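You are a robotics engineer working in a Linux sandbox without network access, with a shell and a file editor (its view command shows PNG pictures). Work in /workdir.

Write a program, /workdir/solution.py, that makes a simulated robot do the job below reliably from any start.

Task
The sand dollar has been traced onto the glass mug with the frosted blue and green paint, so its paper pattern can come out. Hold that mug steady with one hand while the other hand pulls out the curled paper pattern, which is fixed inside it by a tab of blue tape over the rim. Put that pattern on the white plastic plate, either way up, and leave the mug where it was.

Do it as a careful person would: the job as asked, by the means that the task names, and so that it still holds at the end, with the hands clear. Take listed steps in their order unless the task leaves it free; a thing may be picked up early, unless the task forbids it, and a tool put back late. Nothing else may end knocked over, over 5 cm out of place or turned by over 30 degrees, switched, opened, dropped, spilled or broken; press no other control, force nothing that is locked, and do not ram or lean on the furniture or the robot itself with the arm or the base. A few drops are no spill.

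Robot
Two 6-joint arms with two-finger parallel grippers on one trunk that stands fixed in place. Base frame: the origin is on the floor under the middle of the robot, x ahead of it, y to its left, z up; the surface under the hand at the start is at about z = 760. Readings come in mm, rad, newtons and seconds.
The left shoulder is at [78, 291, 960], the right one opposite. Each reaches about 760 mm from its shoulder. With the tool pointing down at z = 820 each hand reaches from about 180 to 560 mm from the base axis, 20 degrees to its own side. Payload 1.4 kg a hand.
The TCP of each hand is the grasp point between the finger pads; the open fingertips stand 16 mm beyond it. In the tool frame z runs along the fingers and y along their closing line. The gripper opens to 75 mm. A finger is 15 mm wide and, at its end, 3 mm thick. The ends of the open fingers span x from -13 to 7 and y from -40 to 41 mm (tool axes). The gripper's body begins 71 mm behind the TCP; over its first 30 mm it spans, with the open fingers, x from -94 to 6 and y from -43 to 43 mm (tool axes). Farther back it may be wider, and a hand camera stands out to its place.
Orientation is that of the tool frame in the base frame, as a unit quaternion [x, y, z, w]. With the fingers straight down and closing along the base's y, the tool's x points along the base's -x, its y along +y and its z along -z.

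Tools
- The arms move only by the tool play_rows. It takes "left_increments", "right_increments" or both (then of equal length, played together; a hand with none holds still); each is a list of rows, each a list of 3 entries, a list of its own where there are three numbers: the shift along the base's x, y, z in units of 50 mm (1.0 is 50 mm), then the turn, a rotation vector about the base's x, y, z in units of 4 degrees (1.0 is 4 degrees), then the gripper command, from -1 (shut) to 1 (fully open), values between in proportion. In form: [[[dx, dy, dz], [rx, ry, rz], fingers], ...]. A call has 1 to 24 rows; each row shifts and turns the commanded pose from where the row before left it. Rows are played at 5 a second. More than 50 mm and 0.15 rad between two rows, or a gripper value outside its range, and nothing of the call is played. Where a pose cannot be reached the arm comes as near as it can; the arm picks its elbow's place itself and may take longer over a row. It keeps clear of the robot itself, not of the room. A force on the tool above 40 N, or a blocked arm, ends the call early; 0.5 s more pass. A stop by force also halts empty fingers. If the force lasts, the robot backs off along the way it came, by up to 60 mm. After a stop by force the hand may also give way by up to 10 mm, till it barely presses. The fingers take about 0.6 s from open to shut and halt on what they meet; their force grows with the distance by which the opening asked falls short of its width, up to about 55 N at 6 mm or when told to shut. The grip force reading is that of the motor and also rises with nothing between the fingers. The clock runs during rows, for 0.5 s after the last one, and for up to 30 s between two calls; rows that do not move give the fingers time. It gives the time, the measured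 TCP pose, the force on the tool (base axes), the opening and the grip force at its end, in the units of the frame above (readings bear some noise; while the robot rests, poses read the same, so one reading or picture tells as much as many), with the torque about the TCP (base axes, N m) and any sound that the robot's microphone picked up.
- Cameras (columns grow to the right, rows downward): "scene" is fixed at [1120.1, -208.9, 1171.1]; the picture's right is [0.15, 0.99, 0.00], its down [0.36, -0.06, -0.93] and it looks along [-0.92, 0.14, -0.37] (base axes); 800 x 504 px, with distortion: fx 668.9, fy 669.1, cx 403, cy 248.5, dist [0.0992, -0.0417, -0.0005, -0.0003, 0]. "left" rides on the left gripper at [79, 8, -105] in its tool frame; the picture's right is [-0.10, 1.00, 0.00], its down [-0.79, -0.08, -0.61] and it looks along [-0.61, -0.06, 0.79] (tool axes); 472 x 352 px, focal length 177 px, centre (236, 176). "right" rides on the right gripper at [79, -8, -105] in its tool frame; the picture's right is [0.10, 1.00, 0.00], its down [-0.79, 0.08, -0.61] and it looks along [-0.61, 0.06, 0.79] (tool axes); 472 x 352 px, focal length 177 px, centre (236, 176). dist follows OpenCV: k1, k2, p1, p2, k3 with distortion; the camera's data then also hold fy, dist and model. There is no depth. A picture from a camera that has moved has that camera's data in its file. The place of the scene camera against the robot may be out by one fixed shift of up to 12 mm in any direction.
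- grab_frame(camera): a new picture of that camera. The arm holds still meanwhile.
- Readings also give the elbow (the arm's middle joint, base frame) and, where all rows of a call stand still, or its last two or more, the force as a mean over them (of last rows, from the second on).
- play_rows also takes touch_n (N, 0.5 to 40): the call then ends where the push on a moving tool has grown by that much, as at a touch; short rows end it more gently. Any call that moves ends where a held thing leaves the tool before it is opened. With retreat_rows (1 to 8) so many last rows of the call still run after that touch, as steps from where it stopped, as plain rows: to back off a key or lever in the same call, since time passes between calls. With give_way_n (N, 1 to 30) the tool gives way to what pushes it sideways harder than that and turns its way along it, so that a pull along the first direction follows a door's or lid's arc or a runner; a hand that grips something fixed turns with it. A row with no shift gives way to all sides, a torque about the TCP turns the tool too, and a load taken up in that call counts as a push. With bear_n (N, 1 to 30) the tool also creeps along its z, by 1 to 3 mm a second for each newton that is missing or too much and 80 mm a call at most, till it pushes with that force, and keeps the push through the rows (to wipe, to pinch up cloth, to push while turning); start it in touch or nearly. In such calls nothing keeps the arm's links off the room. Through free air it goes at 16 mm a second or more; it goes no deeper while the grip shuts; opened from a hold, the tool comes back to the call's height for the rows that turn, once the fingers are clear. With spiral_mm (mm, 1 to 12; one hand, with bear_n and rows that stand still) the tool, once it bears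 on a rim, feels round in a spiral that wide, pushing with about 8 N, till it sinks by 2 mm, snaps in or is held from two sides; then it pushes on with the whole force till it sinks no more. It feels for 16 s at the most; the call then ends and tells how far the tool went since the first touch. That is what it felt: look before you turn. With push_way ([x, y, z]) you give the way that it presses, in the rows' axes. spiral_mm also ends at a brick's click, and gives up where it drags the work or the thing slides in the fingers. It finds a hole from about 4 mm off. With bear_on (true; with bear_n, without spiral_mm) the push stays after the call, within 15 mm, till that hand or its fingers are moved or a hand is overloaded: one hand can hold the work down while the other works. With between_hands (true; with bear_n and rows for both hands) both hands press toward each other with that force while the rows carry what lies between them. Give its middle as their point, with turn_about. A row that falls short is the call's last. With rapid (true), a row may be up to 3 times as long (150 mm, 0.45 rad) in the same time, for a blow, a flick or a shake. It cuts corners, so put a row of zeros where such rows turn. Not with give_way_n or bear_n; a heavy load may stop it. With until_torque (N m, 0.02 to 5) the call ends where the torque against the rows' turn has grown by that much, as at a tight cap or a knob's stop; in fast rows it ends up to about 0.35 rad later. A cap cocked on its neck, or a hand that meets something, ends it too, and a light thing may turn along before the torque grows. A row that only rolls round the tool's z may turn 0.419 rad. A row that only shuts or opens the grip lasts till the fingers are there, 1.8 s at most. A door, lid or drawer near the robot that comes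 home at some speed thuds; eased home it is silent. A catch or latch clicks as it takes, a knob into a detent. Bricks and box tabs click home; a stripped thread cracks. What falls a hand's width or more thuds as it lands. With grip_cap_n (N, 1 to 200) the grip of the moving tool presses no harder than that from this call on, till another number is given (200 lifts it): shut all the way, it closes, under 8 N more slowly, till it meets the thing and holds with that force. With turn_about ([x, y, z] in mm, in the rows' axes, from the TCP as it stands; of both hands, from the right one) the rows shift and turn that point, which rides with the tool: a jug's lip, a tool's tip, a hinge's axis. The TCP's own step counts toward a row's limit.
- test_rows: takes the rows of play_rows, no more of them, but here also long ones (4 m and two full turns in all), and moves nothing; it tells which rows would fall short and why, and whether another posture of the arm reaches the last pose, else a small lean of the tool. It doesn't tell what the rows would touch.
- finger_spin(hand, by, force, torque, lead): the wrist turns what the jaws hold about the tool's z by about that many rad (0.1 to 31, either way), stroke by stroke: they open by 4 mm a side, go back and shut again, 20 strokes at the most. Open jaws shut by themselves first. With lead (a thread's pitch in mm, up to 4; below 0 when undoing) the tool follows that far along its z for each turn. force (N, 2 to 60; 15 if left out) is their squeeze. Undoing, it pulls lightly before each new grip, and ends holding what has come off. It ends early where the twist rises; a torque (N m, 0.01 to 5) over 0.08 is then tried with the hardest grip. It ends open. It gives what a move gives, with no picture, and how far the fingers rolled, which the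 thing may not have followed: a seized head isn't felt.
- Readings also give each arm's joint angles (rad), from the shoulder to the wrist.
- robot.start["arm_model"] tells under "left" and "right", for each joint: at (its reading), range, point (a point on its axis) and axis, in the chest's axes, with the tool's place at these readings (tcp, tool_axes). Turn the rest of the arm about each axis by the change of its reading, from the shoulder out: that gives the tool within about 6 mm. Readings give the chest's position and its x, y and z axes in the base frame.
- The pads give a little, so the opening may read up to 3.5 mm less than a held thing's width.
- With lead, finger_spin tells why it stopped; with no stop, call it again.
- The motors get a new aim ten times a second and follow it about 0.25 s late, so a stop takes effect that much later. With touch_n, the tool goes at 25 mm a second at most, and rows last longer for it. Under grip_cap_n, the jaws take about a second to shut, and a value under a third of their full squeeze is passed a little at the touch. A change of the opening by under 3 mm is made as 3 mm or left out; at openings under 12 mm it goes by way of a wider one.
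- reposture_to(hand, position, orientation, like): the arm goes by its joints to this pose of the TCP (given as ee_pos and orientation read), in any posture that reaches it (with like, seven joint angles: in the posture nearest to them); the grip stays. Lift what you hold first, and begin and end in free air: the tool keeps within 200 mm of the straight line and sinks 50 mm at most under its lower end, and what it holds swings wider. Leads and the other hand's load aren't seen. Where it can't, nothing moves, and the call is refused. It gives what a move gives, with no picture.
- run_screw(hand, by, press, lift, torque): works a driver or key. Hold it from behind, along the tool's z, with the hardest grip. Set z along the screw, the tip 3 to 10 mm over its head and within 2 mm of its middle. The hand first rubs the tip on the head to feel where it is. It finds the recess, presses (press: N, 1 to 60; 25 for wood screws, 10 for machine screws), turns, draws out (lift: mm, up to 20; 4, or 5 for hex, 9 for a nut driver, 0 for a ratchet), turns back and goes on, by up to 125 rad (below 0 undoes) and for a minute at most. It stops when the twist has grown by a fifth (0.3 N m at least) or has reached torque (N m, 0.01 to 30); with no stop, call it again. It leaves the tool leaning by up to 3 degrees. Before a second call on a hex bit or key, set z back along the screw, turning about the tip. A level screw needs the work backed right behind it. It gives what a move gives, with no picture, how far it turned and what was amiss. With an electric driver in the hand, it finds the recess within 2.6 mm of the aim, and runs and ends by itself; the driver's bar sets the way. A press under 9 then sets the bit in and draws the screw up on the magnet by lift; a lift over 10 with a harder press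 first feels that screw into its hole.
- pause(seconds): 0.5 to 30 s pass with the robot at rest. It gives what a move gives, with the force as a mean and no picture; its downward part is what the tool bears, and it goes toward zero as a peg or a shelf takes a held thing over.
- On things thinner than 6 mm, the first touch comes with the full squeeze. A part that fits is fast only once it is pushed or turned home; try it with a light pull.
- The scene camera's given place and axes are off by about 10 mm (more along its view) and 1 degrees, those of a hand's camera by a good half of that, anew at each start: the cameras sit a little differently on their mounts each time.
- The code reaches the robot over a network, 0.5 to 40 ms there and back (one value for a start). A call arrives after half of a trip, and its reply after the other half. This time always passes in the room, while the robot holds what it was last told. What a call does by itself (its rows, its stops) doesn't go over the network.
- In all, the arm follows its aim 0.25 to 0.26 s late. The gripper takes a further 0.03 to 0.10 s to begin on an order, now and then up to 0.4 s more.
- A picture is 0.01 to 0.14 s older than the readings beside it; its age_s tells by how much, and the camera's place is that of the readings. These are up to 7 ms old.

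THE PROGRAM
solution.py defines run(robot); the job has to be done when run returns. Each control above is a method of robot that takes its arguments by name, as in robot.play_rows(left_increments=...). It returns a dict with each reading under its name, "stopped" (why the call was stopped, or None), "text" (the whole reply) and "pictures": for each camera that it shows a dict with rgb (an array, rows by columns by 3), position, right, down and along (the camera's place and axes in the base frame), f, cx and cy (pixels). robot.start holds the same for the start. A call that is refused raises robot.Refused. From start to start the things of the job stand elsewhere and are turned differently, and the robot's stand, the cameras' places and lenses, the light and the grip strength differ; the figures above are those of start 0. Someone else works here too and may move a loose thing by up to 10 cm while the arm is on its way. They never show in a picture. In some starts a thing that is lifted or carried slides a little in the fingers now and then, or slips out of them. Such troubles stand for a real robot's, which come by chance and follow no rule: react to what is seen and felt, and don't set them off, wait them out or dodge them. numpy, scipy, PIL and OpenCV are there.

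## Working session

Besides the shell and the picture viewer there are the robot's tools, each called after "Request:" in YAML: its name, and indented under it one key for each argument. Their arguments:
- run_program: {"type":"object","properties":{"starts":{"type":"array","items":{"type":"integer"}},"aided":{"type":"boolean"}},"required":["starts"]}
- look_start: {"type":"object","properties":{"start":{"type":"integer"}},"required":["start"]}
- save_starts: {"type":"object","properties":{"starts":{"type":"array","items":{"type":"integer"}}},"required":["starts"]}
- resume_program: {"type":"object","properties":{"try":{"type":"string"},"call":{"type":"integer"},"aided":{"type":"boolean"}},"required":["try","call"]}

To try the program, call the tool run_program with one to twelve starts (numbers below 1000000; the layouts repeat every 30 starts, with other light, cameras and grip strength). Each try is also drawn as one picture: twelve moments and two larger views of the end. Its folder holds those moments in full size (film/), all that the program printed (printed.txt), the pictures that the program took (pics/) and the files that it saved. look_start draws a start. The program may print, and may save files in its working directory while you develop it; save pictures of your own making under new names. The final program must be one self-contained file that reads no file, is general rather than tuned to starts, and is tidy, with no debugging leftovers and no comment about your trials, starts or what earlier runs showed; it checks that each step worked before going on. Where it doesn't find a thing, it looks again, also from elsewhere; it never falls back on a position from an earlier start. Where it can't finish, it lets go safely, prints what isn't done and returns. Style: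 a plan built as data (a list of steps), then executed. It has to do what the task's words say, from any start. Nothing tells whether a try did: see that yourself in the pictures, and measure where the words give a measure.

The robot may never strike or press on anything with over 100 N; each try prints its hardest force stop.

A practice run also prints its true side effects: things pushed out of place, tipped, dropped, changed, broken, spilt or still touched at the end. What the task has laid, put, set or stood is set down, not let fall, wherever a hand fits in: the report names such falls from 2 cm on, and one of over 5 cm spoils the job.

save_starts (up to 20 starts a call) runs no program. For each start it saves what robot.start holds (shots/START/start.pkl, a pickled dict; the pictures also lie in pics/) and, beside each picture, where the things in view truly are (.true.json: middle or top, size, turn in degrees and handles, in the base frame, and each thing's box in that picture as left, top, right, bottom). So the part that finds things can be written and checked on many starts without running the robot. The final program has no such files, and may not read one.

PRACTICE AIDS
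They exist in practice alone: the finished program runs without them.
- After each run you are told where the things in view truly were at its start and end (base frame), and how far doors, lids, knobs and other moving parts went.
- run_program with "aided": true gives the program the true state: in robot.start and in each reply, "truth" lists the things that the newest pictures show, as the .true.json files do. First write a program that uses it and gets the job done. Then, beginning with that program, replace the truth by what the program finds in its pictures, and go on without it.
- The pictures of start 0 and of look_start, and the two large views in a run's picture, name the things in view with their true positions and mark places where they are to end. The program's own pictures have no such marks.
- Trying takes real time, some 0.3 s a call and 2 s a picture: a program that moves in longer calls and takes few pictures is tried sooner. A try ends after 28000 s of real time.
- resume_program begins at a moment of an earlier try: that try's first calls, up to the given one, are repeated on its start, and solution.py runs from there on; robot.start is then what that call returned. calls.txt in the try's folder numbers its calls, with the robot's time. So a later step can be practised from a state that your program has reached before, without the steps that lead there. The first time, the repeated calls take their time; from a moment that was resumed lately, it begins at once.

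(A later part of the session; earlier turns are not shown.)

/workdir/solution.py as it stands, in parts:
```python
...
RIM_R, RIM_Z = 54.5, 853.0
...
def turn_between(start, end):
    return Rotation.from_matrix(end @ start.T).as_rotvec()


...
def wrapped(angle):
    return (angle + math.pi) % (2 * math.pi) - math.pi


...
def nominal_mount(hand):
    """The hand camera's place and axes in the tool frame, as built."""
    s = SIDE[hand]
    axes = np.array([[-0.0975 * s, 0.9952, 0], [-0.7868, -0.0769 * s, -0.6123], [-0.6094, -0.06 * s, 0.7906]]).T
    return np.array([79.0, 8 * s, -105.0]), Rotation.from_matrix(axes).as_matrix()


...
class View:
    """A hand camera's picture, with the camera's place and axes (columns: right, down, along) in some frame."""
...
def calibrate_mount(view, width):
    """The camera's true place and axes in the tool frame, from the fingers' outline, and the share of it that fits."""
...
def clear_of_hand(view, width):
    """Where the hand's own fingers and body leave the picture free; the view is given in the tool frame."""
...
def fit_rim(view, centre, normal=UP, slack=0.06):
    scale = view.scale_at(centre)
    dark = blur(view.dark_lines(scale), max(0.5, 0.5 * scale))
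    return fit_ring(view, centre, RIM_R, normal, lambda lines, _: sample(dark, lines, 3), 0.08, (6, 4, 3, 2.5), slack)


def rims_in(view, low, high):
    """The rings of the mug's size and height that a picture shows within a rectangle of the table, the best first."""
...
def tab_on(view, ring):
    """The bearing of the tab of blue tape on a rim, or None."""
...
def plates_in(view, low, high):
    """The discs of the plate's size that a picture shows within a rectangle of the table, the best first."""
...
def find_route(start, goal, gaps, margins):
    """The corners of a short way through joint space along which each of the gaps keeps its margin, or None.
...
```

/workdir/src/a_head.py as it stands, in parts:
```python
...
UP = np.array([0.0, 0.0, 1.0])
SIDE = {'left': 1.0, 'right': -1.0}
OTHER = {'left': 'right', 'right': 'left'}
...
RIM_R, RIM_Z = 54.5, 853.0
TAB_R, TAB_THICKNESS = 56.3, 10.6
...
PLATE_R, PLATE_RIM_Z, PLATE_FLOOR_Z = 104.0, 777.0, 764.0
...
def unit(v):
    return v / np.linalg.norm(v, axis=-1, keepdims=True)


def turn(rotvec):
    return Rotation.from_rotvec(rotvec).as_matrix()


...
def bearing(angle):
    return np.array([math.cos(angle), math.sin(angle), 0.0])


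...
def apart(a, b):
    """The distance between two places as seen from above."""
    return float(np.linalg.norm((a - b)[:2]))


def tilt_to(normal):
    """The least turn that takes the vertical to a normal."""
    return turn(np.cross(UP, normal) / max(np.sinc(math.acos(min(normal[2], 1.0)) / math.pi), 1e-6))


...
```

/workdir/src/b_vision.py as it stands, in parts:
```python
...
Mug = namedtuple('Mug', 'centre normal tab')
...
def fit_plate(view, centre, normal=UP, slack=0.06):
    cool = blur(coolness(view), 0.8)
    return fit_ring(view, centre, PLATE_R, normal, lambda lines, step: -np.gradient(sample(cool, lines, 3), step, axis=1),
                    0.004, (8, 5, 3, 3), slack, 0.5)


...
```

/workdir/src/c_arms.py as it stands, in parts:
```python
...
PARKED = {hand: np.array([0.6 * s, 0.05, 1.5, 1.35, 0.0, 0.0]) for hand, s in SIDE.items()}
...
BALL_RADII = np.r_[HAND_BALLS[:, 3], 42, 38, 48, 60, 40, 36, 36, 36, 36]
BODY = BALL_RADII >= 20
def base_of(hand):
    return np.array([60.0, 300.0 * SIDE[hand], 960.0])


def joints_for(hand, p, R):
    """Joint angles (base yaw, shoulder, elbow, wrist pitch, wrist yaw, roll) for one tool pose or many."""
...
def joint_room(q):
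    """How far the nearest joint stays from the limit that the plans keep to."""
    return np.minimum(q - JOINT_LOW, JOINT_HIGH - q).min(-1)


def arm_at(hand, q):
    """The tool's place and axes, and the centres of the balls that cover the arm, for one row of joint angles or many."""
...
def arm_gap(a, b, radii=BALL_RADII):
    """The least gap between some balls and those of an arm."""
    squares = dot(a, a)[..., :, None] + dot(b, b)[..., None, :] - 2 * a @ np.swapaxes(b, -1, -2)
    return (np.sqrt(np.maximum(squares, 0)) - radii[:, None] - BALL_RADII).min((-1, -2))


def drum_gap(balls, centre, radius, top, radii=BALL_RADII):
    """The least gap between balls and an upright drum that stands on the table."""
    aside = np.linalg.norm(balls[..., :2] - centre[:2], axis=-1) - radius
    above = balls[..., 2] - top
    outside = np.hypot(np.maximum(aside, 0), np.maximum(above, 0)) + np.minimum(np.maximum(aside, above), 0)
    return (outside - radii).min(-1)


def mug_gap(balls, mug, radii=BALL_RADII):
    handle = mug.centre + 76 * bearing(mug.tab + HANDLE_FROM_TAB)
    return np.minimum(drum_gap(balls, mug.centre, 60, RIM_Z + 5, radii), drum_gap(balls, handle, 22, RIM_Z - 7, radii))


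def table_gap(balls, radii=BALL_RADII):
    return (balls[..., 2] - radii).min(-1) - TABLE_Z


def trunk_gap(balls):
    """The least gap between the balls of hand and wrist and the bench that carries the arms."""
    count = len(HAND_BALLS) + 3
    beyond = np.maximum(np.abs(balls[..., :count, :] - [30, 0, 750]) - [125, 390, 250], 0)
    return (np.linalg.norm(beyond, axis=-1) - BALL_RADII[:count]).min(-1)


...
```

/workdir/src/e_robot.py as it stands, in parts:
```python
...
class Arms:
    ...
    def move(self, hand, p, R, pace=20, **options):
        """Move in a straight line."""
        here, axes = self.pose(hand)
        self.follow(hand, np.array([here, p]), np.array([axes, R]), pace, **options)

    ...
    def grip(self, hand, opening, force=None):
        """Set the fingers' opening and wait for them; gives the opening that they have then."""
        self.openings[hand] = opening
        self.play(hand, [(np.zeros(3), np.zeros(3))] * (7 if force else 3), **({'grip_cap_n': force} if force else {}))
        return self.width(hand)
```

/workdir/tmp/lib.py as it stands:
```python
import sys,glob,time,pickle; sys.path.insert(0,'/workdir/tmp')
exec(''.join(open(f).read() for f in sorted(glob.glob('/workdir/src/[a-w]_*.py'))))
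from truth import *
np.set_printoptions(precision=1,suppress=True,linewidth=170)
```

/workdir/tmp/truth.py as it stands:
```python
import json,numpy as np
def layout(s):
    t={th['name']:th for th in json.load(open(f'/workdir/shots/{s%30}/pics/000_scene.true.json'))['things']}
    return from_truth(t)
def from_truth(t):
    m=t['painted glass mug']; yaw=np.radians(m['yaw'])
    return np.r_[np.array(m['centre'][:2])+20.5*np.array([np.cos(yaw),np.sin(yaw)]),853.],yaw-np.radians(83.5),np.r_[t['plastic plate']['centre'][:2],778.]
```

```bash
cd /workdir; cat > src/d_plan.py <<'EOF'


# ------------------------------------------------------------------ choosing the grips

TAB_DEPTH, HOLD_DEPTH = 11.0, 18.0
HOVER = 90.0
LET_GO_OPENING = 28.0
FINGER_EDGE = np.array([[6, 0, 16], [-5, 0, 15.5], [-12, 0, 8], [-21, 0, -3], [-34, 0, -18], [6, 0, -40]], float)

# A grip on the rim gives the tool's place and axes in the mug's frame, whose x points from the rim's middle to the tab.
Grip = namedtuple('Grip', 'p R depth strain')
Roles = namedtuple('Roles', 'cost holder hold puller pinch')
Laying = namedtuple('Laying', 'cost p R')
Fetch = namedtuple('Fetch', 'cost hand grip target')


def rim_grip(angle, way, lean, radius, depth, easy_lean):
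    """The grip whose jaws straddle the rim at an angle from the tab, leaning along the rim; angles in degrees."""
    outward = bearing(math.radians(angle))
    y = way * outward
    R = turn(-math.radians(lean) * y) @ np.c_[np.cross(y, -UP), y, -UP]
    edge = FINGER_EDGE @ R.T
    edge = np.concatenate([np.linspace(a, b, 20) for a, b in zip(edge, np.roll(edge, -1, 0))])
    height = 1 - depth - edge[:, 2].min()
    along = np.cross(UP, y)
    sunk = edge[edge[:, 2] + height <= 1] @ along
    strain = (max(lean - easy_lean, 0) / 22) ** 2 + (min(lean, 0) / 15) ** 2
    return Grip(radius * outward + height * UP - along * (sunk.min() + sunk.max()) / 2, R, depth, strain)


def pattern_outline():
    """Points along the paper's edges and at the tab, in the mug's frame."""
    corners = np.array([[42, -11], [59, -53], [-3, -70], [-21, -28]], float)
    edges = np.concatenate([np.linspace(a, b, 3, endpoint=False) for a, b in zip(corners, np.roll(corners, -1, 0))])
    paper = [51 * bearing(math.radians(angle)) + height * UP for angle, height in edges]
    return np.array(paper + [[TAB_R, -13, 3], [TAB_R, 13, 3]])


def slanting_tool(heading, pitch, way, roll):
    """Tool axes with one finger above the other; angles in degrees."""
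    z = math.cos(math.radians(pitch)) * bearing(math.radians(heading)) - math.sin(math.radians(pitch)) * UP
    x = way * unit(np.cross(UP, z))
    return np.c_[x, np.cross(z, x), z] @ turn(math.radians(roll) * UP)


PINCHES = [rim_grip(0, way, lean, TAB_R, TAB_DEPTH, 12) for way in (-1, 1) for lean in range(-12, 55, 6)]
HOLDS = [rim_grip(angle, way, lean, RIM_R, HOLD_DEPTH, 22)
         for angle in range(95, 231, 15) for way in (-1, 1) for lean in range(-10, 63, 8)]
PATTERN = pattern_outline()
SLANTS = np.array([slanting_tool(*angles) for angles in itertools.product(
    range(-120, 121, 15), (28, 33, 39, 46, 54), (-1, 1), (-15, 0, 15))])


def mug_frame(mug):
    return tilt_to(mug.normal) @ turn(mug.tab * UP)


def grip_pose(mug, grip, rise=0.0):
    return mug.centre + mug_frame(mug) @ (grip.p + rise * UP), mug_frame(mug) @ grip.R


def grip_options(hand, mug, grips):
    """For each grip on a mug: its strain, endless if it can't be reached from above, and the arm's balls on the way."""
    p = np.array([grip.p for grip in grips]) @ mug_frame(mug).T + mug.centre
    R = mug_frame(mug) @ np.array([grip.R for grip in grips])
    q = joints_for(hand, p[:, None] + np.outer([0, HOVER / 2, HOVER], UP), R[:, None])
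    balls = arm_at(hand, q)[2]
    room = joint_room(q).min(1)
    usable = (room > 0) & (trunk_gap(balls).min(1) > 15) & (table_gap(balls).min(1) > 25)
    return np.where(usable, np.array([grip.strain for grip in grips]) + np.maximum(0.1 - room, 0) * 8, np.inf), balls


def choose_laying(hand, held, plate, mug, axes=SLANTS):
    """The tool's pose, from the middle of the plate's floor, that sets the held pattern down flattest; or None."""
    floor = np.r_[plate[:2], PLATE_FLOOR_Z]
    off_centre = np.repeat([0.0, 18.0], len(axes))
    R = np.concatenate([axes, axes])
    points = held @ np.swapaxes(R, 1, 2)
    p = np.c_[-points[..., :2].mean(1), 4 - points[..., 2].min(1)]
    p += off_centre[:, None] * unit((base_of(hand) - floor) * [1, 1, 0])
    back = -45 * R[..., 2] * [1, 1, 0] + 15 * UP
    q = joints_for(hand, floor + np.stack([p, p + 80 * UP, p + back, p + back + 65 * UP], 1), R[:, None])
    balls = arm_at(hand, q)[2]
    room = joint_room(q).min(1)
    other = arm_at(OTHER[hand], PARKED[OTHER[hand]])[2]
    clear = np.min([mug_gap(balls, mug), trunk_gap(balls), arm_gap(balls, other) - 10], (0, 2))
    over_plate = drum_gap(balls[:, 0, BODY], floor, PLATE_R, PLATE_RIM_Z + 2, BALL_RADII[BODY])
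    lowest_tip = p[:, 2] + 16 * R[:, 2, 2] - LET_GO_OPENING / 2 * np.abs(R[:, 2, 1])
    lift = np.maximum(np.maximum(10 - over_plate, 12 * np.abs(R[:, 2, 1]) - lowest_tip), 0)
    p[:, 2] += lift
    cost = (points[..., 2].mean(1) + p[:, 2] + lift) / 4 + np.maximum(0.15 - room, 0) * 12 + np.maximum(45 - clear, 0) / 12
    cost += off_centre / 15 - 0.3 * R[:, 0, 2] + np.where((room > 0) & (clear > 18) & (lift < 8), 0, np.inf)
    k = cost.argmin()
    return Laying(cost[k], p[k], R[k]) if np.isfinite(cost[k]) else None


def choose_roles(mug, plate):
    """Which hand holds, which pulls, and where each grips; None if the hands can't do it where the mug stands."""
    choices = []
    for puller in SIDE:
        holder = OTHER[puller]
        pinch_strain, pinch_balls = grip_options(puller, mug, PINCHES)
        hold_strain, hold_balls = grip_options(holder, mug, HOLDS)
        i, j = np.nonzero(np.isfinite(pinch_strain[:, None] + hold_strain))
        gap = arm_gap(pinch_balls[i], hold_balls[j, :1]).min(1)
        cost = pinch_strain[i] + hold_strain[j] + (np.maximum(45 - gap, 0) / 15) ** 2 + np.where(gap < 18, np.inf, 0)
        if np.isfinite(cost).any():
            k = cost.argmin()
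            pinch = PINCHES[i[k]]
            laying = choose_laying(puller, (PATTERN - pinch.p) @ pinch.R, plate, mug)
            if laying:
                choices.append(Roles(cost[k] + laying.cost / 2, holder, HOLDS[j[k]], puller, pinch))
    return min(choices, key=lambda roles: roles.cost, default=None)


def choose_fetch(mug, plate):
    """The least shift and turn that bring the mug within reach of both hands, and the grip to do it with; or None."""
    inward = unit(np.array([380.0, 40.0, mug.centre[2]]) - mug.centre)
    shifts = [np.zeros(3)] + [d * turn(a * UP) @ inward for d in (35, 70, 110, 160, 220, 290) for a in (-0.6, 0, 0.6)]
    moves = [(np.linalg.norm(shift) / 45 + abs(spin) / 30, shift, math.radians(spin))
             for shift in shifts for spin in (0, -20, 20, -40, 40, -65, 65, -90, 90, -120, 120)]
    here = {hand: grip_options(hand, mug, HOLDS)[0] for hand in SIDE}
    best = None
    for effort, shift, spin in sorted(moves, key=lambda move: move[0]):
        if best and effort + 6 > best.cost:
            break
        from_plate = [apart(place, plate) for place in np.linspace(mug.centre, mug.centre + shift, 12)]
        if mug.centre[0] + shift[0] < min(345, mug.centre[0]) or min(from_plate) < min(200, from_plate[0]):
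            continue
        target = Mug(mug.centre + shift, UP, mug.tab + spin)
        halfway = Mug(mug.centre + shift / 2, UP, mug.tab + spin / 2)
        carries = []
        for hand in SIDE:
            strain = np.max([here[hand], grip_options(hand, halfway, HOLDS)[0], grip_options(hand, target, HOLDS)[0]], 0)
            carries.append(Fetch(effort + strain.min(), hand, HOLDS[strain.argmin()], target))
        carry = min(carries, key=lambda fetch: fetch.cost)
        roles = np.isfinite(carry.cost) and choose_roles(target, plate)
        if roles and (best is None or carry.cost + roles.cost < best.cost):
            best = carry._replace(cost=carry.cost + roles.cost)
    return best
EOF
cat > tmp/o.py <<'EOF'
from lib import *
def d(g): 
    return (round(math.degrees(math.atan2(g.p[1],g.p[0]))%360),round(math.degrees(math.asin(-g.R[2,0]))))
for s in range(30):
    c,tab,plate=layout(s); mug=Mug(c,UP,tab); t=time.time(); r=choose_roles(mug,plate); pre=''
    if not r:
        f=choose_fetch(mug,plate)
        if not f: print(s,None); continue
        pre='FETCH %s %s %s %.0f cost %.1f'%(f.hand,d(f.grip),f.target.centre-c,math.degrees(f.target.tab-tab),f.cost); mug=f.target; r=choose_roles(mug,plate)
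    held=(PATTERN-r.pinch.p)@r.pinch.R; l=choose_laying(r.puller,held,plate,mug)
    z=l.R[:,2]
    print(s,r.puller,'cost %.1f'%r.cost,d(r.pinch),d(r.hold),'| lay %.1f'%l.cost,'head %.0f pitch %.0f'%(math.degrees(math.atan2(z[1],z[0])),math.degrees(math.asin(-z[2]))),'com %.0f'%(held@l.R.T+l.p)[:,2].mean(),pre,'%.1fs'%(time.time()-t))
EOF
python tmp/o.py
```

```text
0 left cost 6.3 (3, -12) (166, 38) | lay 5.5 head -45 pitch 33 com 23  1.3s
1 right cost 8.3 (355, 54) (144, 30) | lay 4.7 head 45 pitch 39 com 19  0.2s
2 right cost 8.4 (354, 36) (156, 54) | lay 4.4 head 15 pitch 33 com 18  0.5s
3 right cost 5.5 (355, 30) (223, -10) | lay 4.6 head 45 pitch 33 com 19 FETCH left (130, 22) [0. 0. 0.] 40 cost 6.8 2.3s
4 right cost 6.7 (354, 48) (193, -10) | lay 4.4 head 45 pitch 39 com 18  0.3s
5 left cost 6.3 (4, 0) (181, 38) | lay 5.6 head -90 pitch 28 com 22  0.4s
6 right cost 6.0 (355, 42) (178, -10) | lay 4.8 head 75 pitch 39 com 19  0.4s
7 left cost 7.7 (4, 12) (214, 54) | lay 6.3 head -75 pitch 28 com 25  0.2s
8 left cost 6.9 (3, -12) (167, 46) | lay 5.5 head -45 pitch 33 com 23  0.6s
9 left cost 8.3 (5, 18) (199, 54) | lay 5.8 head -75 pitch 39 com 24  0.3s
10 right cost 6.7 (355, 54) (162, -2) | lay 4.7 head 30 pitch 39 com 19 FETCH left (100, 14) [-28.3 -20.6   0. ] 0 cost 7.5 2.1s
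11 left cost 7.6 (4, 12) (214, 54) | lay 6.2 head -45 pitch 28 com 25  0.2s
12 right cost 7.2 (357, -12) (197, 62) | lay 4.5 head -45 pitch 28 com 18 FETCH right (90, 14) [0. 0. 0.] 65 cost 9.4 6.3s
13 left cost 8.9 (355, 54) (121, 38) | lay 4.7 head -30 pitch 39 com 19  0.2s
14 right cost 6.3 (357, -12) (204, 38) | lay 6.3 head -45 pitch 39 com 26  0.5s
15 right cost 6.6 (6, 36) (189, 38) | lay 4.3 head 15 pitch 33 com 18  0.5s
16 left cost 7.0 (4, -6) (166, 38) | lay 7.5 head -45 pitch 33 com 23  0.4s
17 right cost 6.7 (5, 54) (192, -10) | lay 4.1 head 30 pitch 33 com 17 FETCH left (90, 22) [-64.1 -28.1   0. ] -20 cost 9.0 3.8s
18 right cost 6.3 (356, 0) (174, 38) | lay 5.2 head -45 pitch 28 com 22  0.3s
19 left cost 7.6 (5, 24) (199, 54) | lay 4.9 head -45 pitch 33 com 20  0.3s
20 right cost 7.0 (5, 54) (207, -10) | lay 4.0 head 15 pitch 33 com 17 FETCH left (90, 14) [ -69.2 -144.2    0. ] 0 cost 10.6 4.3s
21 left cost 6.9 (4, 12) (197, 46) | lay 5.2 head -60 pitch 28 com 18  0.4s
22 right cost 6.3 (357, -12) (203, 46) | lay 4.6 head -60 pitch 28 com 18  0.4s
23 left cost 8.0 (4, 12) (182, 46) | lay 7.7 head -30 pitch 54 com 31  0.3s
24 left cost 6.9 (4, 0) (181, 38) | lay 6.9 head -90 pitch 33 com 25  0.3s
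25 right cost 5.6 (5, 42) (177, -10) | lay 4.1 head 45 pitch 28 com 17 FETCH left (90, 22) [-68.3 -15.2   0. ] -20 cost 7.8 4.5s
26 left cost 5.9 (4, -6) (166, 38) | lay 5.6 head -30 pitch 33 com 23  0.4s
27 right cost 7.8 (5, 54) (222, -10) | lay 4.1 head 45 pitch 33 com 17  0.8s
28 right cost 6.8 (5, 18) (173, 46) | lay 5.0 head 30 pitch 28 com 19  0.7s
29 left cost 6.2 (4, 0) (181, 38) | lay 5.4 head -45 pitch 28 com 22  0.3s
```

```bash
cd /workdir; cat >> src/d_plan.py <<'EOF'


def lookout(hand, target, distance):
    """Joint angles from which a hand's camera has a place in the free part of its picture; or None."""
    heading = unit((target - base_of(hand)) * [1, 1, 0])
    across = np.cross(UP, heading)
    place, axes = nominal_mount(hand)
    for lean in (0, 12, 24, 36, 48, -12, -24):
        R = turn(-math.radians(lean) * across) @ np.c_[-heading, across, -UP]
        p = target - R @ (place + distance * axes @ unit(np.array([0, -0.38, 1])))
        q = joints_for(hand, p, R)
        if joint_room(q) > 0.03 and trunk_gap(arm_at(hand, q)[2]) > 25 and p[2] > RIM_Z + 60:
            return q
    return None
EOF
cat > src/e_robot.py <<'EOF'


# ------------------------------------------------------------------ moving

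class Trouble(Exception):
    """A step didn't work."""


class Arms:
    """The robot's two arms and their cameras."""

    def __init__(self, robot):
        self.robot, self.readings = robot, robot.start
        self.openings = {hand: 75.0 for hand in SIDE}
        self.mounts = {hand: nominal_mount(hand) + (0.0,) for hand in SIDE}

    def pose(self, hand):
        return (np.array(self.readings[hand + '_ee_pos'], float),
                Rotation.from_quat(self.readings[hand + '_orientation']).as_matrix())

    def joints(self, hand):
        return joints_for(hand, *self.pose(hand))

    def balls(self, hand):
        return arm_at(hand, self.joints(hand))[2]

    def width(self, hand):
        return self.readings[hand + '_width']

    def view(self, hand):
        """What a hand's camera sees now; its mount is measured anew till the fingers' outline fits well."""
        picture = self.robot.grab_frame(camera=hand)['pictures'][hand]
        if self.mounts[hand][2] < 0.9 and self.width(hand) > 60:
            measured = calibrate_mount(View(picture, *nominal_mount(hand)), self.width(hand))
            if measured[2] > max(self.mounts[hand][2], 0.6):
                self.mounts[hand] = measured
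        (p, R), (place, axes, _) = self.pose(hand), self.mounts[hand]
        view = View(picture, p + R @ place, R @ axes)
        view.free = clear_of_hand(View(picture, place, axes), self.width(hand))
        return view

    def levelled(self, hand, ring, height):
        """Where a level ring that a hand sees truly lies: its slant in the picture is an error in the hand's reading."""
        p = self.pose(hand)[0]
        centre = p + (ring.centre - p) @ tilt_to(ring.normal)
        return np.r_[centre[:2], height] if abs(centre[2] - height) < 30 else None

    def play(self, hand, steps, **options):
        """Play shifts and turns of a tool; tells whether a touch that was asked for ended them."""
        rows = [[(shift / 50).tolist(), (np.degrees(rotvec) / 4).tolist(), self.openings[hand] / 37.5 - 1]
                for shift, rotvec in steps]
        for first in range(0, len(rows), 24):
            try:
                self.readings = self.robot.play_rows(**{hand + '_increments': rows[first:first + 24]}, **options)
            except self.robot.Refused as refusal:
                raise Trouble(f'the {hand} arm refused to move: {refusal}') from None
            stop = self.readings['stopped']
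            if stop and 'touch_n' in options and 'held thing' not in stop:
                return True
            if stop:
                raise Trouble(stop)
        return False

    def follow(self, hand, places, axes, pace, **options):
        """Move along closely spaced poses that begin at the present one, at up to a pace in mm a row."""
        turns = Rotation.from_matrix(axes)
        lengths = np.maximum(np.linalg.norm(np.diff(places, axis=0), axis=1), 280 * (turns[1:] * turns[:-1].inv()).magnitude())
        along = np.r_[0, np.cumsum(lengths + 1e-6)]
        count = math.ceil(along[-1] / pace)
        shares = np.ones(1) if count == 1 else np.r_[0.5, np.ones(count - 1), 0.5]
        stops = np.clip(np.r_[0, np.cumsum(shares)] / shares.sum(), 0, 1) * along[-1]
        places = np.stack([np.interp(stops, along, column) for column in places.T], 1)
        turns = Slerp(along, turns)(stops)
        return self.play(hand, list(zip(np.diff(places, axis=0), (turns[1:] * turns[:-1].inv()).as_rotvec())), **options)

    def move(self, hand, p, R, pace=15, **options):
        """Move in a straight line."""
        here, axes = self.pose(hand)
        return self.follow(hand, np.array([here, p]), np.array([axes, R]), pace, **options)

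    def shift(self, hand, by, pace=15, **options):
        p, R = self.pose(hand)
        return self.move(hand, p + by, R, pace, **options)

    def settle(self, hand, p, R, within=1.2, pace=15):
        """Move in a straight line, then make up for what the soft joints leave."""
        self.move(hand, p, R, pace)
        for attempt in range(5):
            here, axes = self.pose(hand)
            miss, skew = np.linalg.norm(p - here), np.linalg.norm(turn_between(axes, R))
            if miss > 20 or (miss < within and (skew < 0.03 or attempt > 1)):
                break
            self.move(hand, p, R if skew > 0.02 and attempt < 2 else axes, pace)
        if np.linalg.norm(p - self.pose(hand)[0]) > within + 5:
            raise Trouble(f"the {hand} hand didn't get to its place")

    def travel(self, hand, goal, mug, load=np.zeros((0, 3)), pace=35):
        """Go to joint angles, with a load given as points in the tool frame, clear of other arm, mug, table and trunk."""
        other, radii = self.balls(OTHER[hand]), np.r_[BALL_RADII, np.full(len(load), 8)]

        def gaps(q):
            p, R, balls = arm_at(hand, q)
            loaded = np.concatenate([balls, p[..., None, :] + load @ np.swapaxes(R, -1, -2)], -2)
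            height = table_gap(loaded, radii)
            return np.stack([arm_gap(loaded, other, radii), mug_gap(loaded, mug, radii) if mug else height, height,
                             trunk_gap(balls)], -1)

        corners = find_route(self.joints(hand), goal, gaps, np.array([30, 40, 130, 25]))
        if corners is None or gaps(goal)[0] < 5:
            raise Trouble(f'the {hand} arm has no clear way')
        q = np.concatenate([np.linspace(a, b, 30) for a, b in zip(corners, corners[1:])])
        self.follow(hand, *arm_at(hand, q)[:2], pace)

    def open(self, hand, opening):
        self.openings[hand] = opening
        self.play(hand, [(np.zeros(3), np.zeros(3))] * 3)

    def shut(self, hand, force):
        """Close the fingers with a force at the most; gives the width of what they hold."""
        self.openings[hand] = 0.0
        self.play(hand, [(np.zeros(3), np.zeros(3))] * 7, grip_cap_n=force)
        return self.width(hand)
EOF
cat > src/f_job.py <<'EOF'


# ------------------------------------------------------------------ the job

AREA = (np.array([230.0, -560.0]), np.array([700.0, 520.0]))
LOOK_AT = [(440, 130), (440, -220), (470, 340), (520, -30), (450, -420), (330, 20), (580, 180), (330, 260), (570, -250)]
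ON_RIM, IN_HAND, ON_PLATE, LOST = 'on the rim', 'in the hand', 'on the plate', 'lost'


def in_area(place):
    return place is not None and (AREA[0] < place[:2]).all() and (place[:2] < AREA[1]).all()


class Job:
    """What is known of the things, and the steps that work on them."""

    def __init__(self, robot):
        self.arms = Arms(robot)
        self.mug = self.plate = self.roles = None
        self.pattern = ON_RIM
        self.carrier, self.held = None, np.zeros((0, 3))
        self.fetched = self.home = None
        self.aloft = None

    # -------------------------------------------------------------- getting about

    def go(self, hand, goal):
        loaded = hand == self.carrier
        self.arms.travel(hand, goal, self.mug, self.held if loaded else self.held[:0], 25 if loaded else 35)

    def park(self, hand):
        if np.abs(self.arms.joints(hand) - PARKED[hand]).max() > 0.15:
            self.go(hand, PARKED[hand])

    def look_at(self, target, distance, hands=SIDE):
        """A view of a place from the nearest hand that can get one: (hand, view), or None."""
        for hand in sorted(hands, key=lambda hand: apart(target, base_of(hand))):
            goal = lookout(hand, target, distance)
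            if goal is not None:
                if arm_gap(arm_at(hand, goal)[2], self.arms.balls(OTHER[hand])) < 60:
                    self.park(OTHER[hand])
                self.go(hand, goal)
                return hand, self.arms.view(hand)
        return None

    def views(self, first=None):
        """Views of the table, from one place after another."""
        if first is None:
            yield from ((hand, self.arms.view(hand)) for hand in SIDE)
        for x, y in ([] if first is None else [first[:2]]) + LOOK_AT:
            look = self.look_at(np.array([x, y, 810.0]), 330)
            if look:
                yield look

    # -------------------------------------------------------------- finding the things

    def plate_seen(self, hand, view):
        places = (self.arms.levelled(hand, ring, PLATE_RIM_Z) for ring in plates_in(view, *AREA) if ring.support > 0.6)
        return next(filter(in_area, places), None)

    def mug_seen(self, hand, view, support):
        """The mug as a hand sees it and as it truly stands, and whether the tab is on its rim; or None."""
        for ring in rims_in(view, *AREA):
            centre, tab = self.arms.levelled(hand, ring, RIM_Z), tab_on(view, ring)
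            if ring.support < support or not in_area(centre) or (self.plate is not None and apart(centre, self.plate) < 110):
                continue
            if tab is not None or (self.mug and apart(centre, self.mug.centre) < 130):
                angle = self.mug.tab if tab is None else tab
                return Mug(ring.centre, ring.normal, angle), Mug(centre, UP, angle), tab is not None
        return None

    def find_plate(self):
        for look in self.views(self.plate):
            plate = self.plate_seen(*look)
            if plate is not None:
                self.plate = plate
                return
        raise Trouble("the plate isn't to be seen")

    def find_mug(self):
        for look in self.views(self.mug and self.mug.centre):
            glimpse = self.mug_seen(*look, 0.33)
            close = glimpse and self.look_at(glimpse[1].centre, 225)
            sight = close and self.mug_seen(*close, 0.5)
            if sight:
                _, self.mug, taped = sight
                if self.pattern != IN_HAND:
                    self.pattern = ON_RIM if taped else LOST
                return
        raise Trouble("the mug isn't to be seen")

    # -------------------------------------------------------------- working at the mug

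    def straddle_rim(self, hand, grip):
        """Bring the open fingers down over the rim, looking again on the way; gives the mug as that hand sees it."""
        arms = self.arms
        arms.openings[hand] = 32.0
        self.go(hand, joints_for(hand, *grip_pose(self.mug, grip, HOVER)))
        sight = self.mug_seen(hand, arms.view(hand), 0.35)
        if not sight:
            raise Trouble(f"the {hand} hand doesn't see the mug")
        seen, mug, _ = sight
        if apart(mug.centre, self.mug.centre) > 28 or abs(wrapped(mug.tab - self.mug.tab)) > 0.3:
            raise Trouble('the mug stands elsewhere now')
        for rise in (62, grip.depth + 19):
            arms.settle(hand, *grip_pose(seen, grip, rise), within=2.5)
            view = arms.view(hand)
            height = (view.place - seen.centre) @ seen.normal
            if height > 28:
                ring = fit_rim(view, seen.centre, seen.normal, 0.02)
                if ring.support < 0.25 or np.linalg.norm(ring.centre - seen.centre) > 12:
                    raise Trouble('the mug stands elsewhere now')
                tab = tab_on(view, ring) if height > 60 else None
                seen = Mug(ring.centre, ring.normal, tab if tab is not None and abs(wrapped(tab - seen.tab)) < 0.2 else seen.tab)
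        arms.settle(hand, *grip_pose(seen, grip))
        return seen

    def take_mug(self, hand, grip, force):
        self.park(OTHER[hand])
        seen = self.straddle_rim(hand, grip)
        if not 2 < self.arms.shut(hand, force) < 9:
            raise Trouble("the fingers missed the mug's wall")
        return seen

    def leave_rim(self, hand):
        self.arms.open(hand, 32)
        self.arms.shift(hand, (HOVER - 10) * UP)

    def set_mug_down(self):
        """Lower the carried mug till the table takes it."""
        hand, height = self.aloft
        for _ in range(4):
            above = self.arms.pose(hand)[0][2] - height
            if above < -5 or (self.arms.shift(hand, -(above + 8) * UP, 4, touch_n=7) and self.arms.pose(hand)[0][2] < height + 4):
                break
        self.aloft = None

    def carry_mug(self, hand, p, R):
        """Lift the gripped mug a little, set it down with the tool at a pose, and let go."""
        arms = self.arms
        here, axes = arms.pose(hand)
        self.aloft = hand, here[2]
        arms.settle(hand, here + 14 * UP, axes, within=3, pace=6)
        arms.settle(hand, p + 14 * UP, R, within=2.5, pace=12)
        self.aloft = hand, p[2]
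        self.set_mug_down()
        self.leave_rim(hand)

    def fetch_mug(self):
        self.roles = choose_roles(self.mug, self.plate)
        if self.roles:
            return
        fetch = choose_fetch(self.mug, self.plate)
        if not fetch:
            raise Trouble("the hands can't reach the mug")
        seen = self.take_mug(fetch.hand, fetch.grip, 45)
        self.home = self.home or self.mug
        self.fetched = fetch
        spin = turn((fetch.target.tab - self.mug.tab) * UP)
        p, R = self.arms.pose(fetch.hand)
        target = grip_pose(fetch.target, fetch.grip)[0]
        self.home_pose = p, R
        self.carry_mug(fetch.hand, np.r_[target[:2], (p[2] + target[2]) / 2], spin @ R)
        self.mug = fetch.target
        self.find_mug()
        self.roles = choose_roles(self.mug, self.plate) or choose_roles(fetch.target, self.plate)

    def return_mug(self):
        fetch = self.fetched
        self.take_mug(fetch.hand, fetch.grip, 45)
        self.carry_mug(fetch.hand, *self.home_pose)
        self.mug = self.home
        self.find_mug_again()

    def find_mug_again(self):
        pattern = self.pattern
        self.find_mug()
        self.pattern = pattern
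        if apart(self.mug.centre, self.home.centre) > 25:
            raise Trouble("the mug isn't back in its place")
        self.home = None

    def hold_mug(self):
        self.take_mug(self.roles.holder, self.roles.hold, 25)

    def pull_pattern(self):
        arms, hand, pinch = self.arms, self.roles.puller, self.roles.pinch
        seen = self.straddle_rim(hand, pinch)
        if not 2 < arms.width(self.roles.holder) < 9:
            raise Trouble('the mug is no longer held')
        if not 7 < arms.shut(hand, 25) < 14:
            raise Trouble('the fingers missed the tab')
        p, R = arms.pose(hand)
        self.pattern, self.carrier, self.held = IN_HAND, hand, (PATTERN @ mug_frame(seen).T + seen.centre - p) @ R
        for rise, inward in ((18, 0), (45, 4), (72, 6), (100, 6)):
            arms.move(hand, p + mug_frame(seen) @ [-inward, 0, rise], R, 8)
        if not 6 < arms.width(hand) < 14:
            raise Trouble('the tab slipped out of the fingers')

    def release_mug(self):
        self.leave_rim(self.roles.holder)

    # -------------------------------------------------------------- working at the plate

    def lay_pattern(self):
        arms, hand = self.arms, self.carrier
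        self.park(OTHER[hand])
        laying = choose_laying(hand, self.held, self.plate, self.mug)
        if not laying:
            raise Trouble("the plate is out of the hand's reach")
        floor = np.r_[self.plate[:2], PLATE_FLOOR_Z]
        self.go(hand, joints_for(hand, floor + laying.p + 80 * UP, laying.R))
        rings = plates_in(arms.view(hand), floor[:2] - 110, floor[:2] + 110)
        plate = arms.levelled(hand, rings[0], PLATE_RIM_Z) if rings else None
        if plate is None or apart(plate, self.plate) > 35:
            raise Trouble('the plate stands elsewhere now')
        ring = rings[0]
        for rise in (35, 0):
            slant = tilt_to(ring.normal)
            arms.settle(hand, ring.centre + slant @ (laying.p + (rise + PLATE_FLOOR_Z - PLATE_RIM_Z) * UP), slant @ laying.R, within=2)
            if rise:
                closer = fit_plate(arms.view(hand), ring.centre, ring.normal, 0.02)
                if closer.support < 0.25 or np.linalg.norm(closer.centre - ring.centre) > 15:
                    raise Trouble('the plate stands elsewhere now')
                ring = closer
        arms.open(hand, 18)
        self.pattern, self.carrier = ON_PLATE, None
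        arms.open(hand, LET_GO_OPENING)
        back = -arms.pose(hand)[1][:, 2] * [1, 1, 0]
        arms.shift(hand, 22 * back + 3 * UP, 8)
        arms.shift(hand, 23 * back + 12 * UP, 10)
        arms.shift(hand, 65 * UP)

    def check_pattern(self):
        self.look_at(self.plate, 260)

    def clear_hands(self):
        for hand in SIDE:
            self.park(hand)

    def back_off(self):
        """After a trouble: set the mug down, let go of all but the pattern, and raise the hands."""
        if self.aloft:
            self.set_mug_down()
        if self.carrier and self.arms.width(self.carrier) < 4:
            self.pattern, self.carrier = LOST, None
        for hand in sorted(SIDE, key=lambda hand: hand != (self.roles and self.roles.puller)):
            if hand != self.carrier and self.arms.openings[hand] < 20:
                self.arms.open(hand, 32)
            below = RIM_Z + HOVER - self.arms.pose(hand)[0][2]
            if below > 10:
                self.arms.shift(hand, min(below, 100) * UP)


Step = namedtuple('Step', 'name action needed')

PLAN = [
    Step('find the plate', Job.find_plate, lambda job: True),
    Step('find the mug', Job.find_mug, lambda job: True),
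    Step('have the mug within reach of both hands', Job.fetch_mug, lambda job: job.pattern == ON_RIM),
    Step('hold the mug', Job.hold_mug, lambda job: job.pattern == ON_RIM),
    Step('pull the pattern out', Job.pull_pattern, lambda job: job.pattern == ON_RIM),
    Step('let go of the mug', Job.release_mug, lambda job: job.roles and job.arms.openings[job.roles.holder] == 0),
    Step('lay the pattern on the plate', Job.lay_pattern, lambda job: job.pattern == IN_HAND),
    Step('see that the pattern lies on the plate', Job.check_pattern, lambda job: True),
    Step('put the mug back where it was', Job.return_mug, lambda job: job.home is not None),
    Step('take the hands clear', Job.clear_hands, lambda job: True),
]


def run(robot):
    job = Job(robot)
    for _ in range(4):
        try:
            for step in PLAN:
                if step.needed(job):
                    step.action(job)
            print('Done.')
            return
        except Trouble as trouble:
            print(f"Couldn't {step.name}: {trouble}")
            job.back_off()
EOF
cat > src/z_dev.py <<'EOF'


# ---- development hooks
import pickle, os
np.set_printoptions(precision=1,suppress=True,linewidth=190)
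LOG=[]; _run=run
def _t(arms): return 't%.0f'%arms.readings['time_s']
def _wrap(cls,name,after):
    f=getattr(cls,name)
    def g(self,*a,**k):
        r=f(self,*a,**k); after(self,r,*a,**k); return r
    setattr(cls,name,g)
_wrap(Arms,'view',lambda s,v,h:LOG.append((h,v.rgb.astype(np.uint8),v.f,v.middle,v.place,v.axes,v.free.astype(bool),s.pose(h),s.readings['time_s'])))
_wrap(Arms,'shut',lambda s,w,h,f:print('   ',_t(s),'shut',h,w,s.readings[h+'_grip_force'],s.pose(h)[0]))
_wrap(Job,'mug_seen',lambda s,r,h,v,sup:print('   ',_t(s.arms),'mug',h,r and (r[1].centre[:2],round(math.degrees(r[1].tab)),r[2],'read',r[0].centre,np.degrees(r[0].normal[:2]))))
_wrap(Job,'plate_seen',lambda s,r,h,v:print('   ',_t(s.arms),'plate',h,r))
_play=Arms.play
def _p(self,hand,steps,**o):
    try: return _play(self,hand,steps,**o)
    finally:
        x=[l for l in self.readings.get('text','').split('\n') if l and not l.startswith(('left','right','chest','time','truth'))]
        if x or 'touch_n' in o: print('   ',_t(self),hand,self.pose(hand)[0],self.readings[hand+'_force'],self.width(hand),x)
Arms.play=_p
def _fw(name):
    f=globals()[name]
    def g(view,centre,normal=UP,slack=0.06):
        r=f(view,centre,normal,slack)
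        if slack<0.05: print('       ',name,r.centre-centre,np.degrees(r.normal[:2]),'sup %.2f h %.0f'%(r.support,(view.place-r.centre)@r.normal))
        return r
    globals()[name]=g
_fw('fit_rim'); _fw('fit_plate')
def _d(g): return (round(math.degrees(math.atan2(g.p[1],g.p[0]))%360),round(math.degrees(math.asin(-g.R[2,0]))))
def _step(st):
    def act(job):
        print(_t(job.arms),st.name)
        st.action(job)
        if st.action is Job.fetch_mug and job.roles: print('    roles',job.roles.puller,'%.1f'%job.roles.cost,_d(job.roles.pinch),_d(job.roles.hold),[round(job.arms.mounts[h][2],2) for h in SIDE])
    return st._replace(action=act)
PLAN=[_step(s) for s in PLAN]
def run(robot):
    try: _run(robot)
    finally: pickle.dump(LOG,open('log.pkl','wb'))
EOF
cat > mk.sh <<'EOF'
#!/bin/sh
cd /workdir
if [ "$1" = final ]; then cat src/[a-w]_*.py > solution.py; else cat src/[a-w]_*.py src/z_dev.py > solution.py; fi
python -c "import solution"
EOF
chmod +x mk.sh; ./mk.sh
```

```text
(no output)
```

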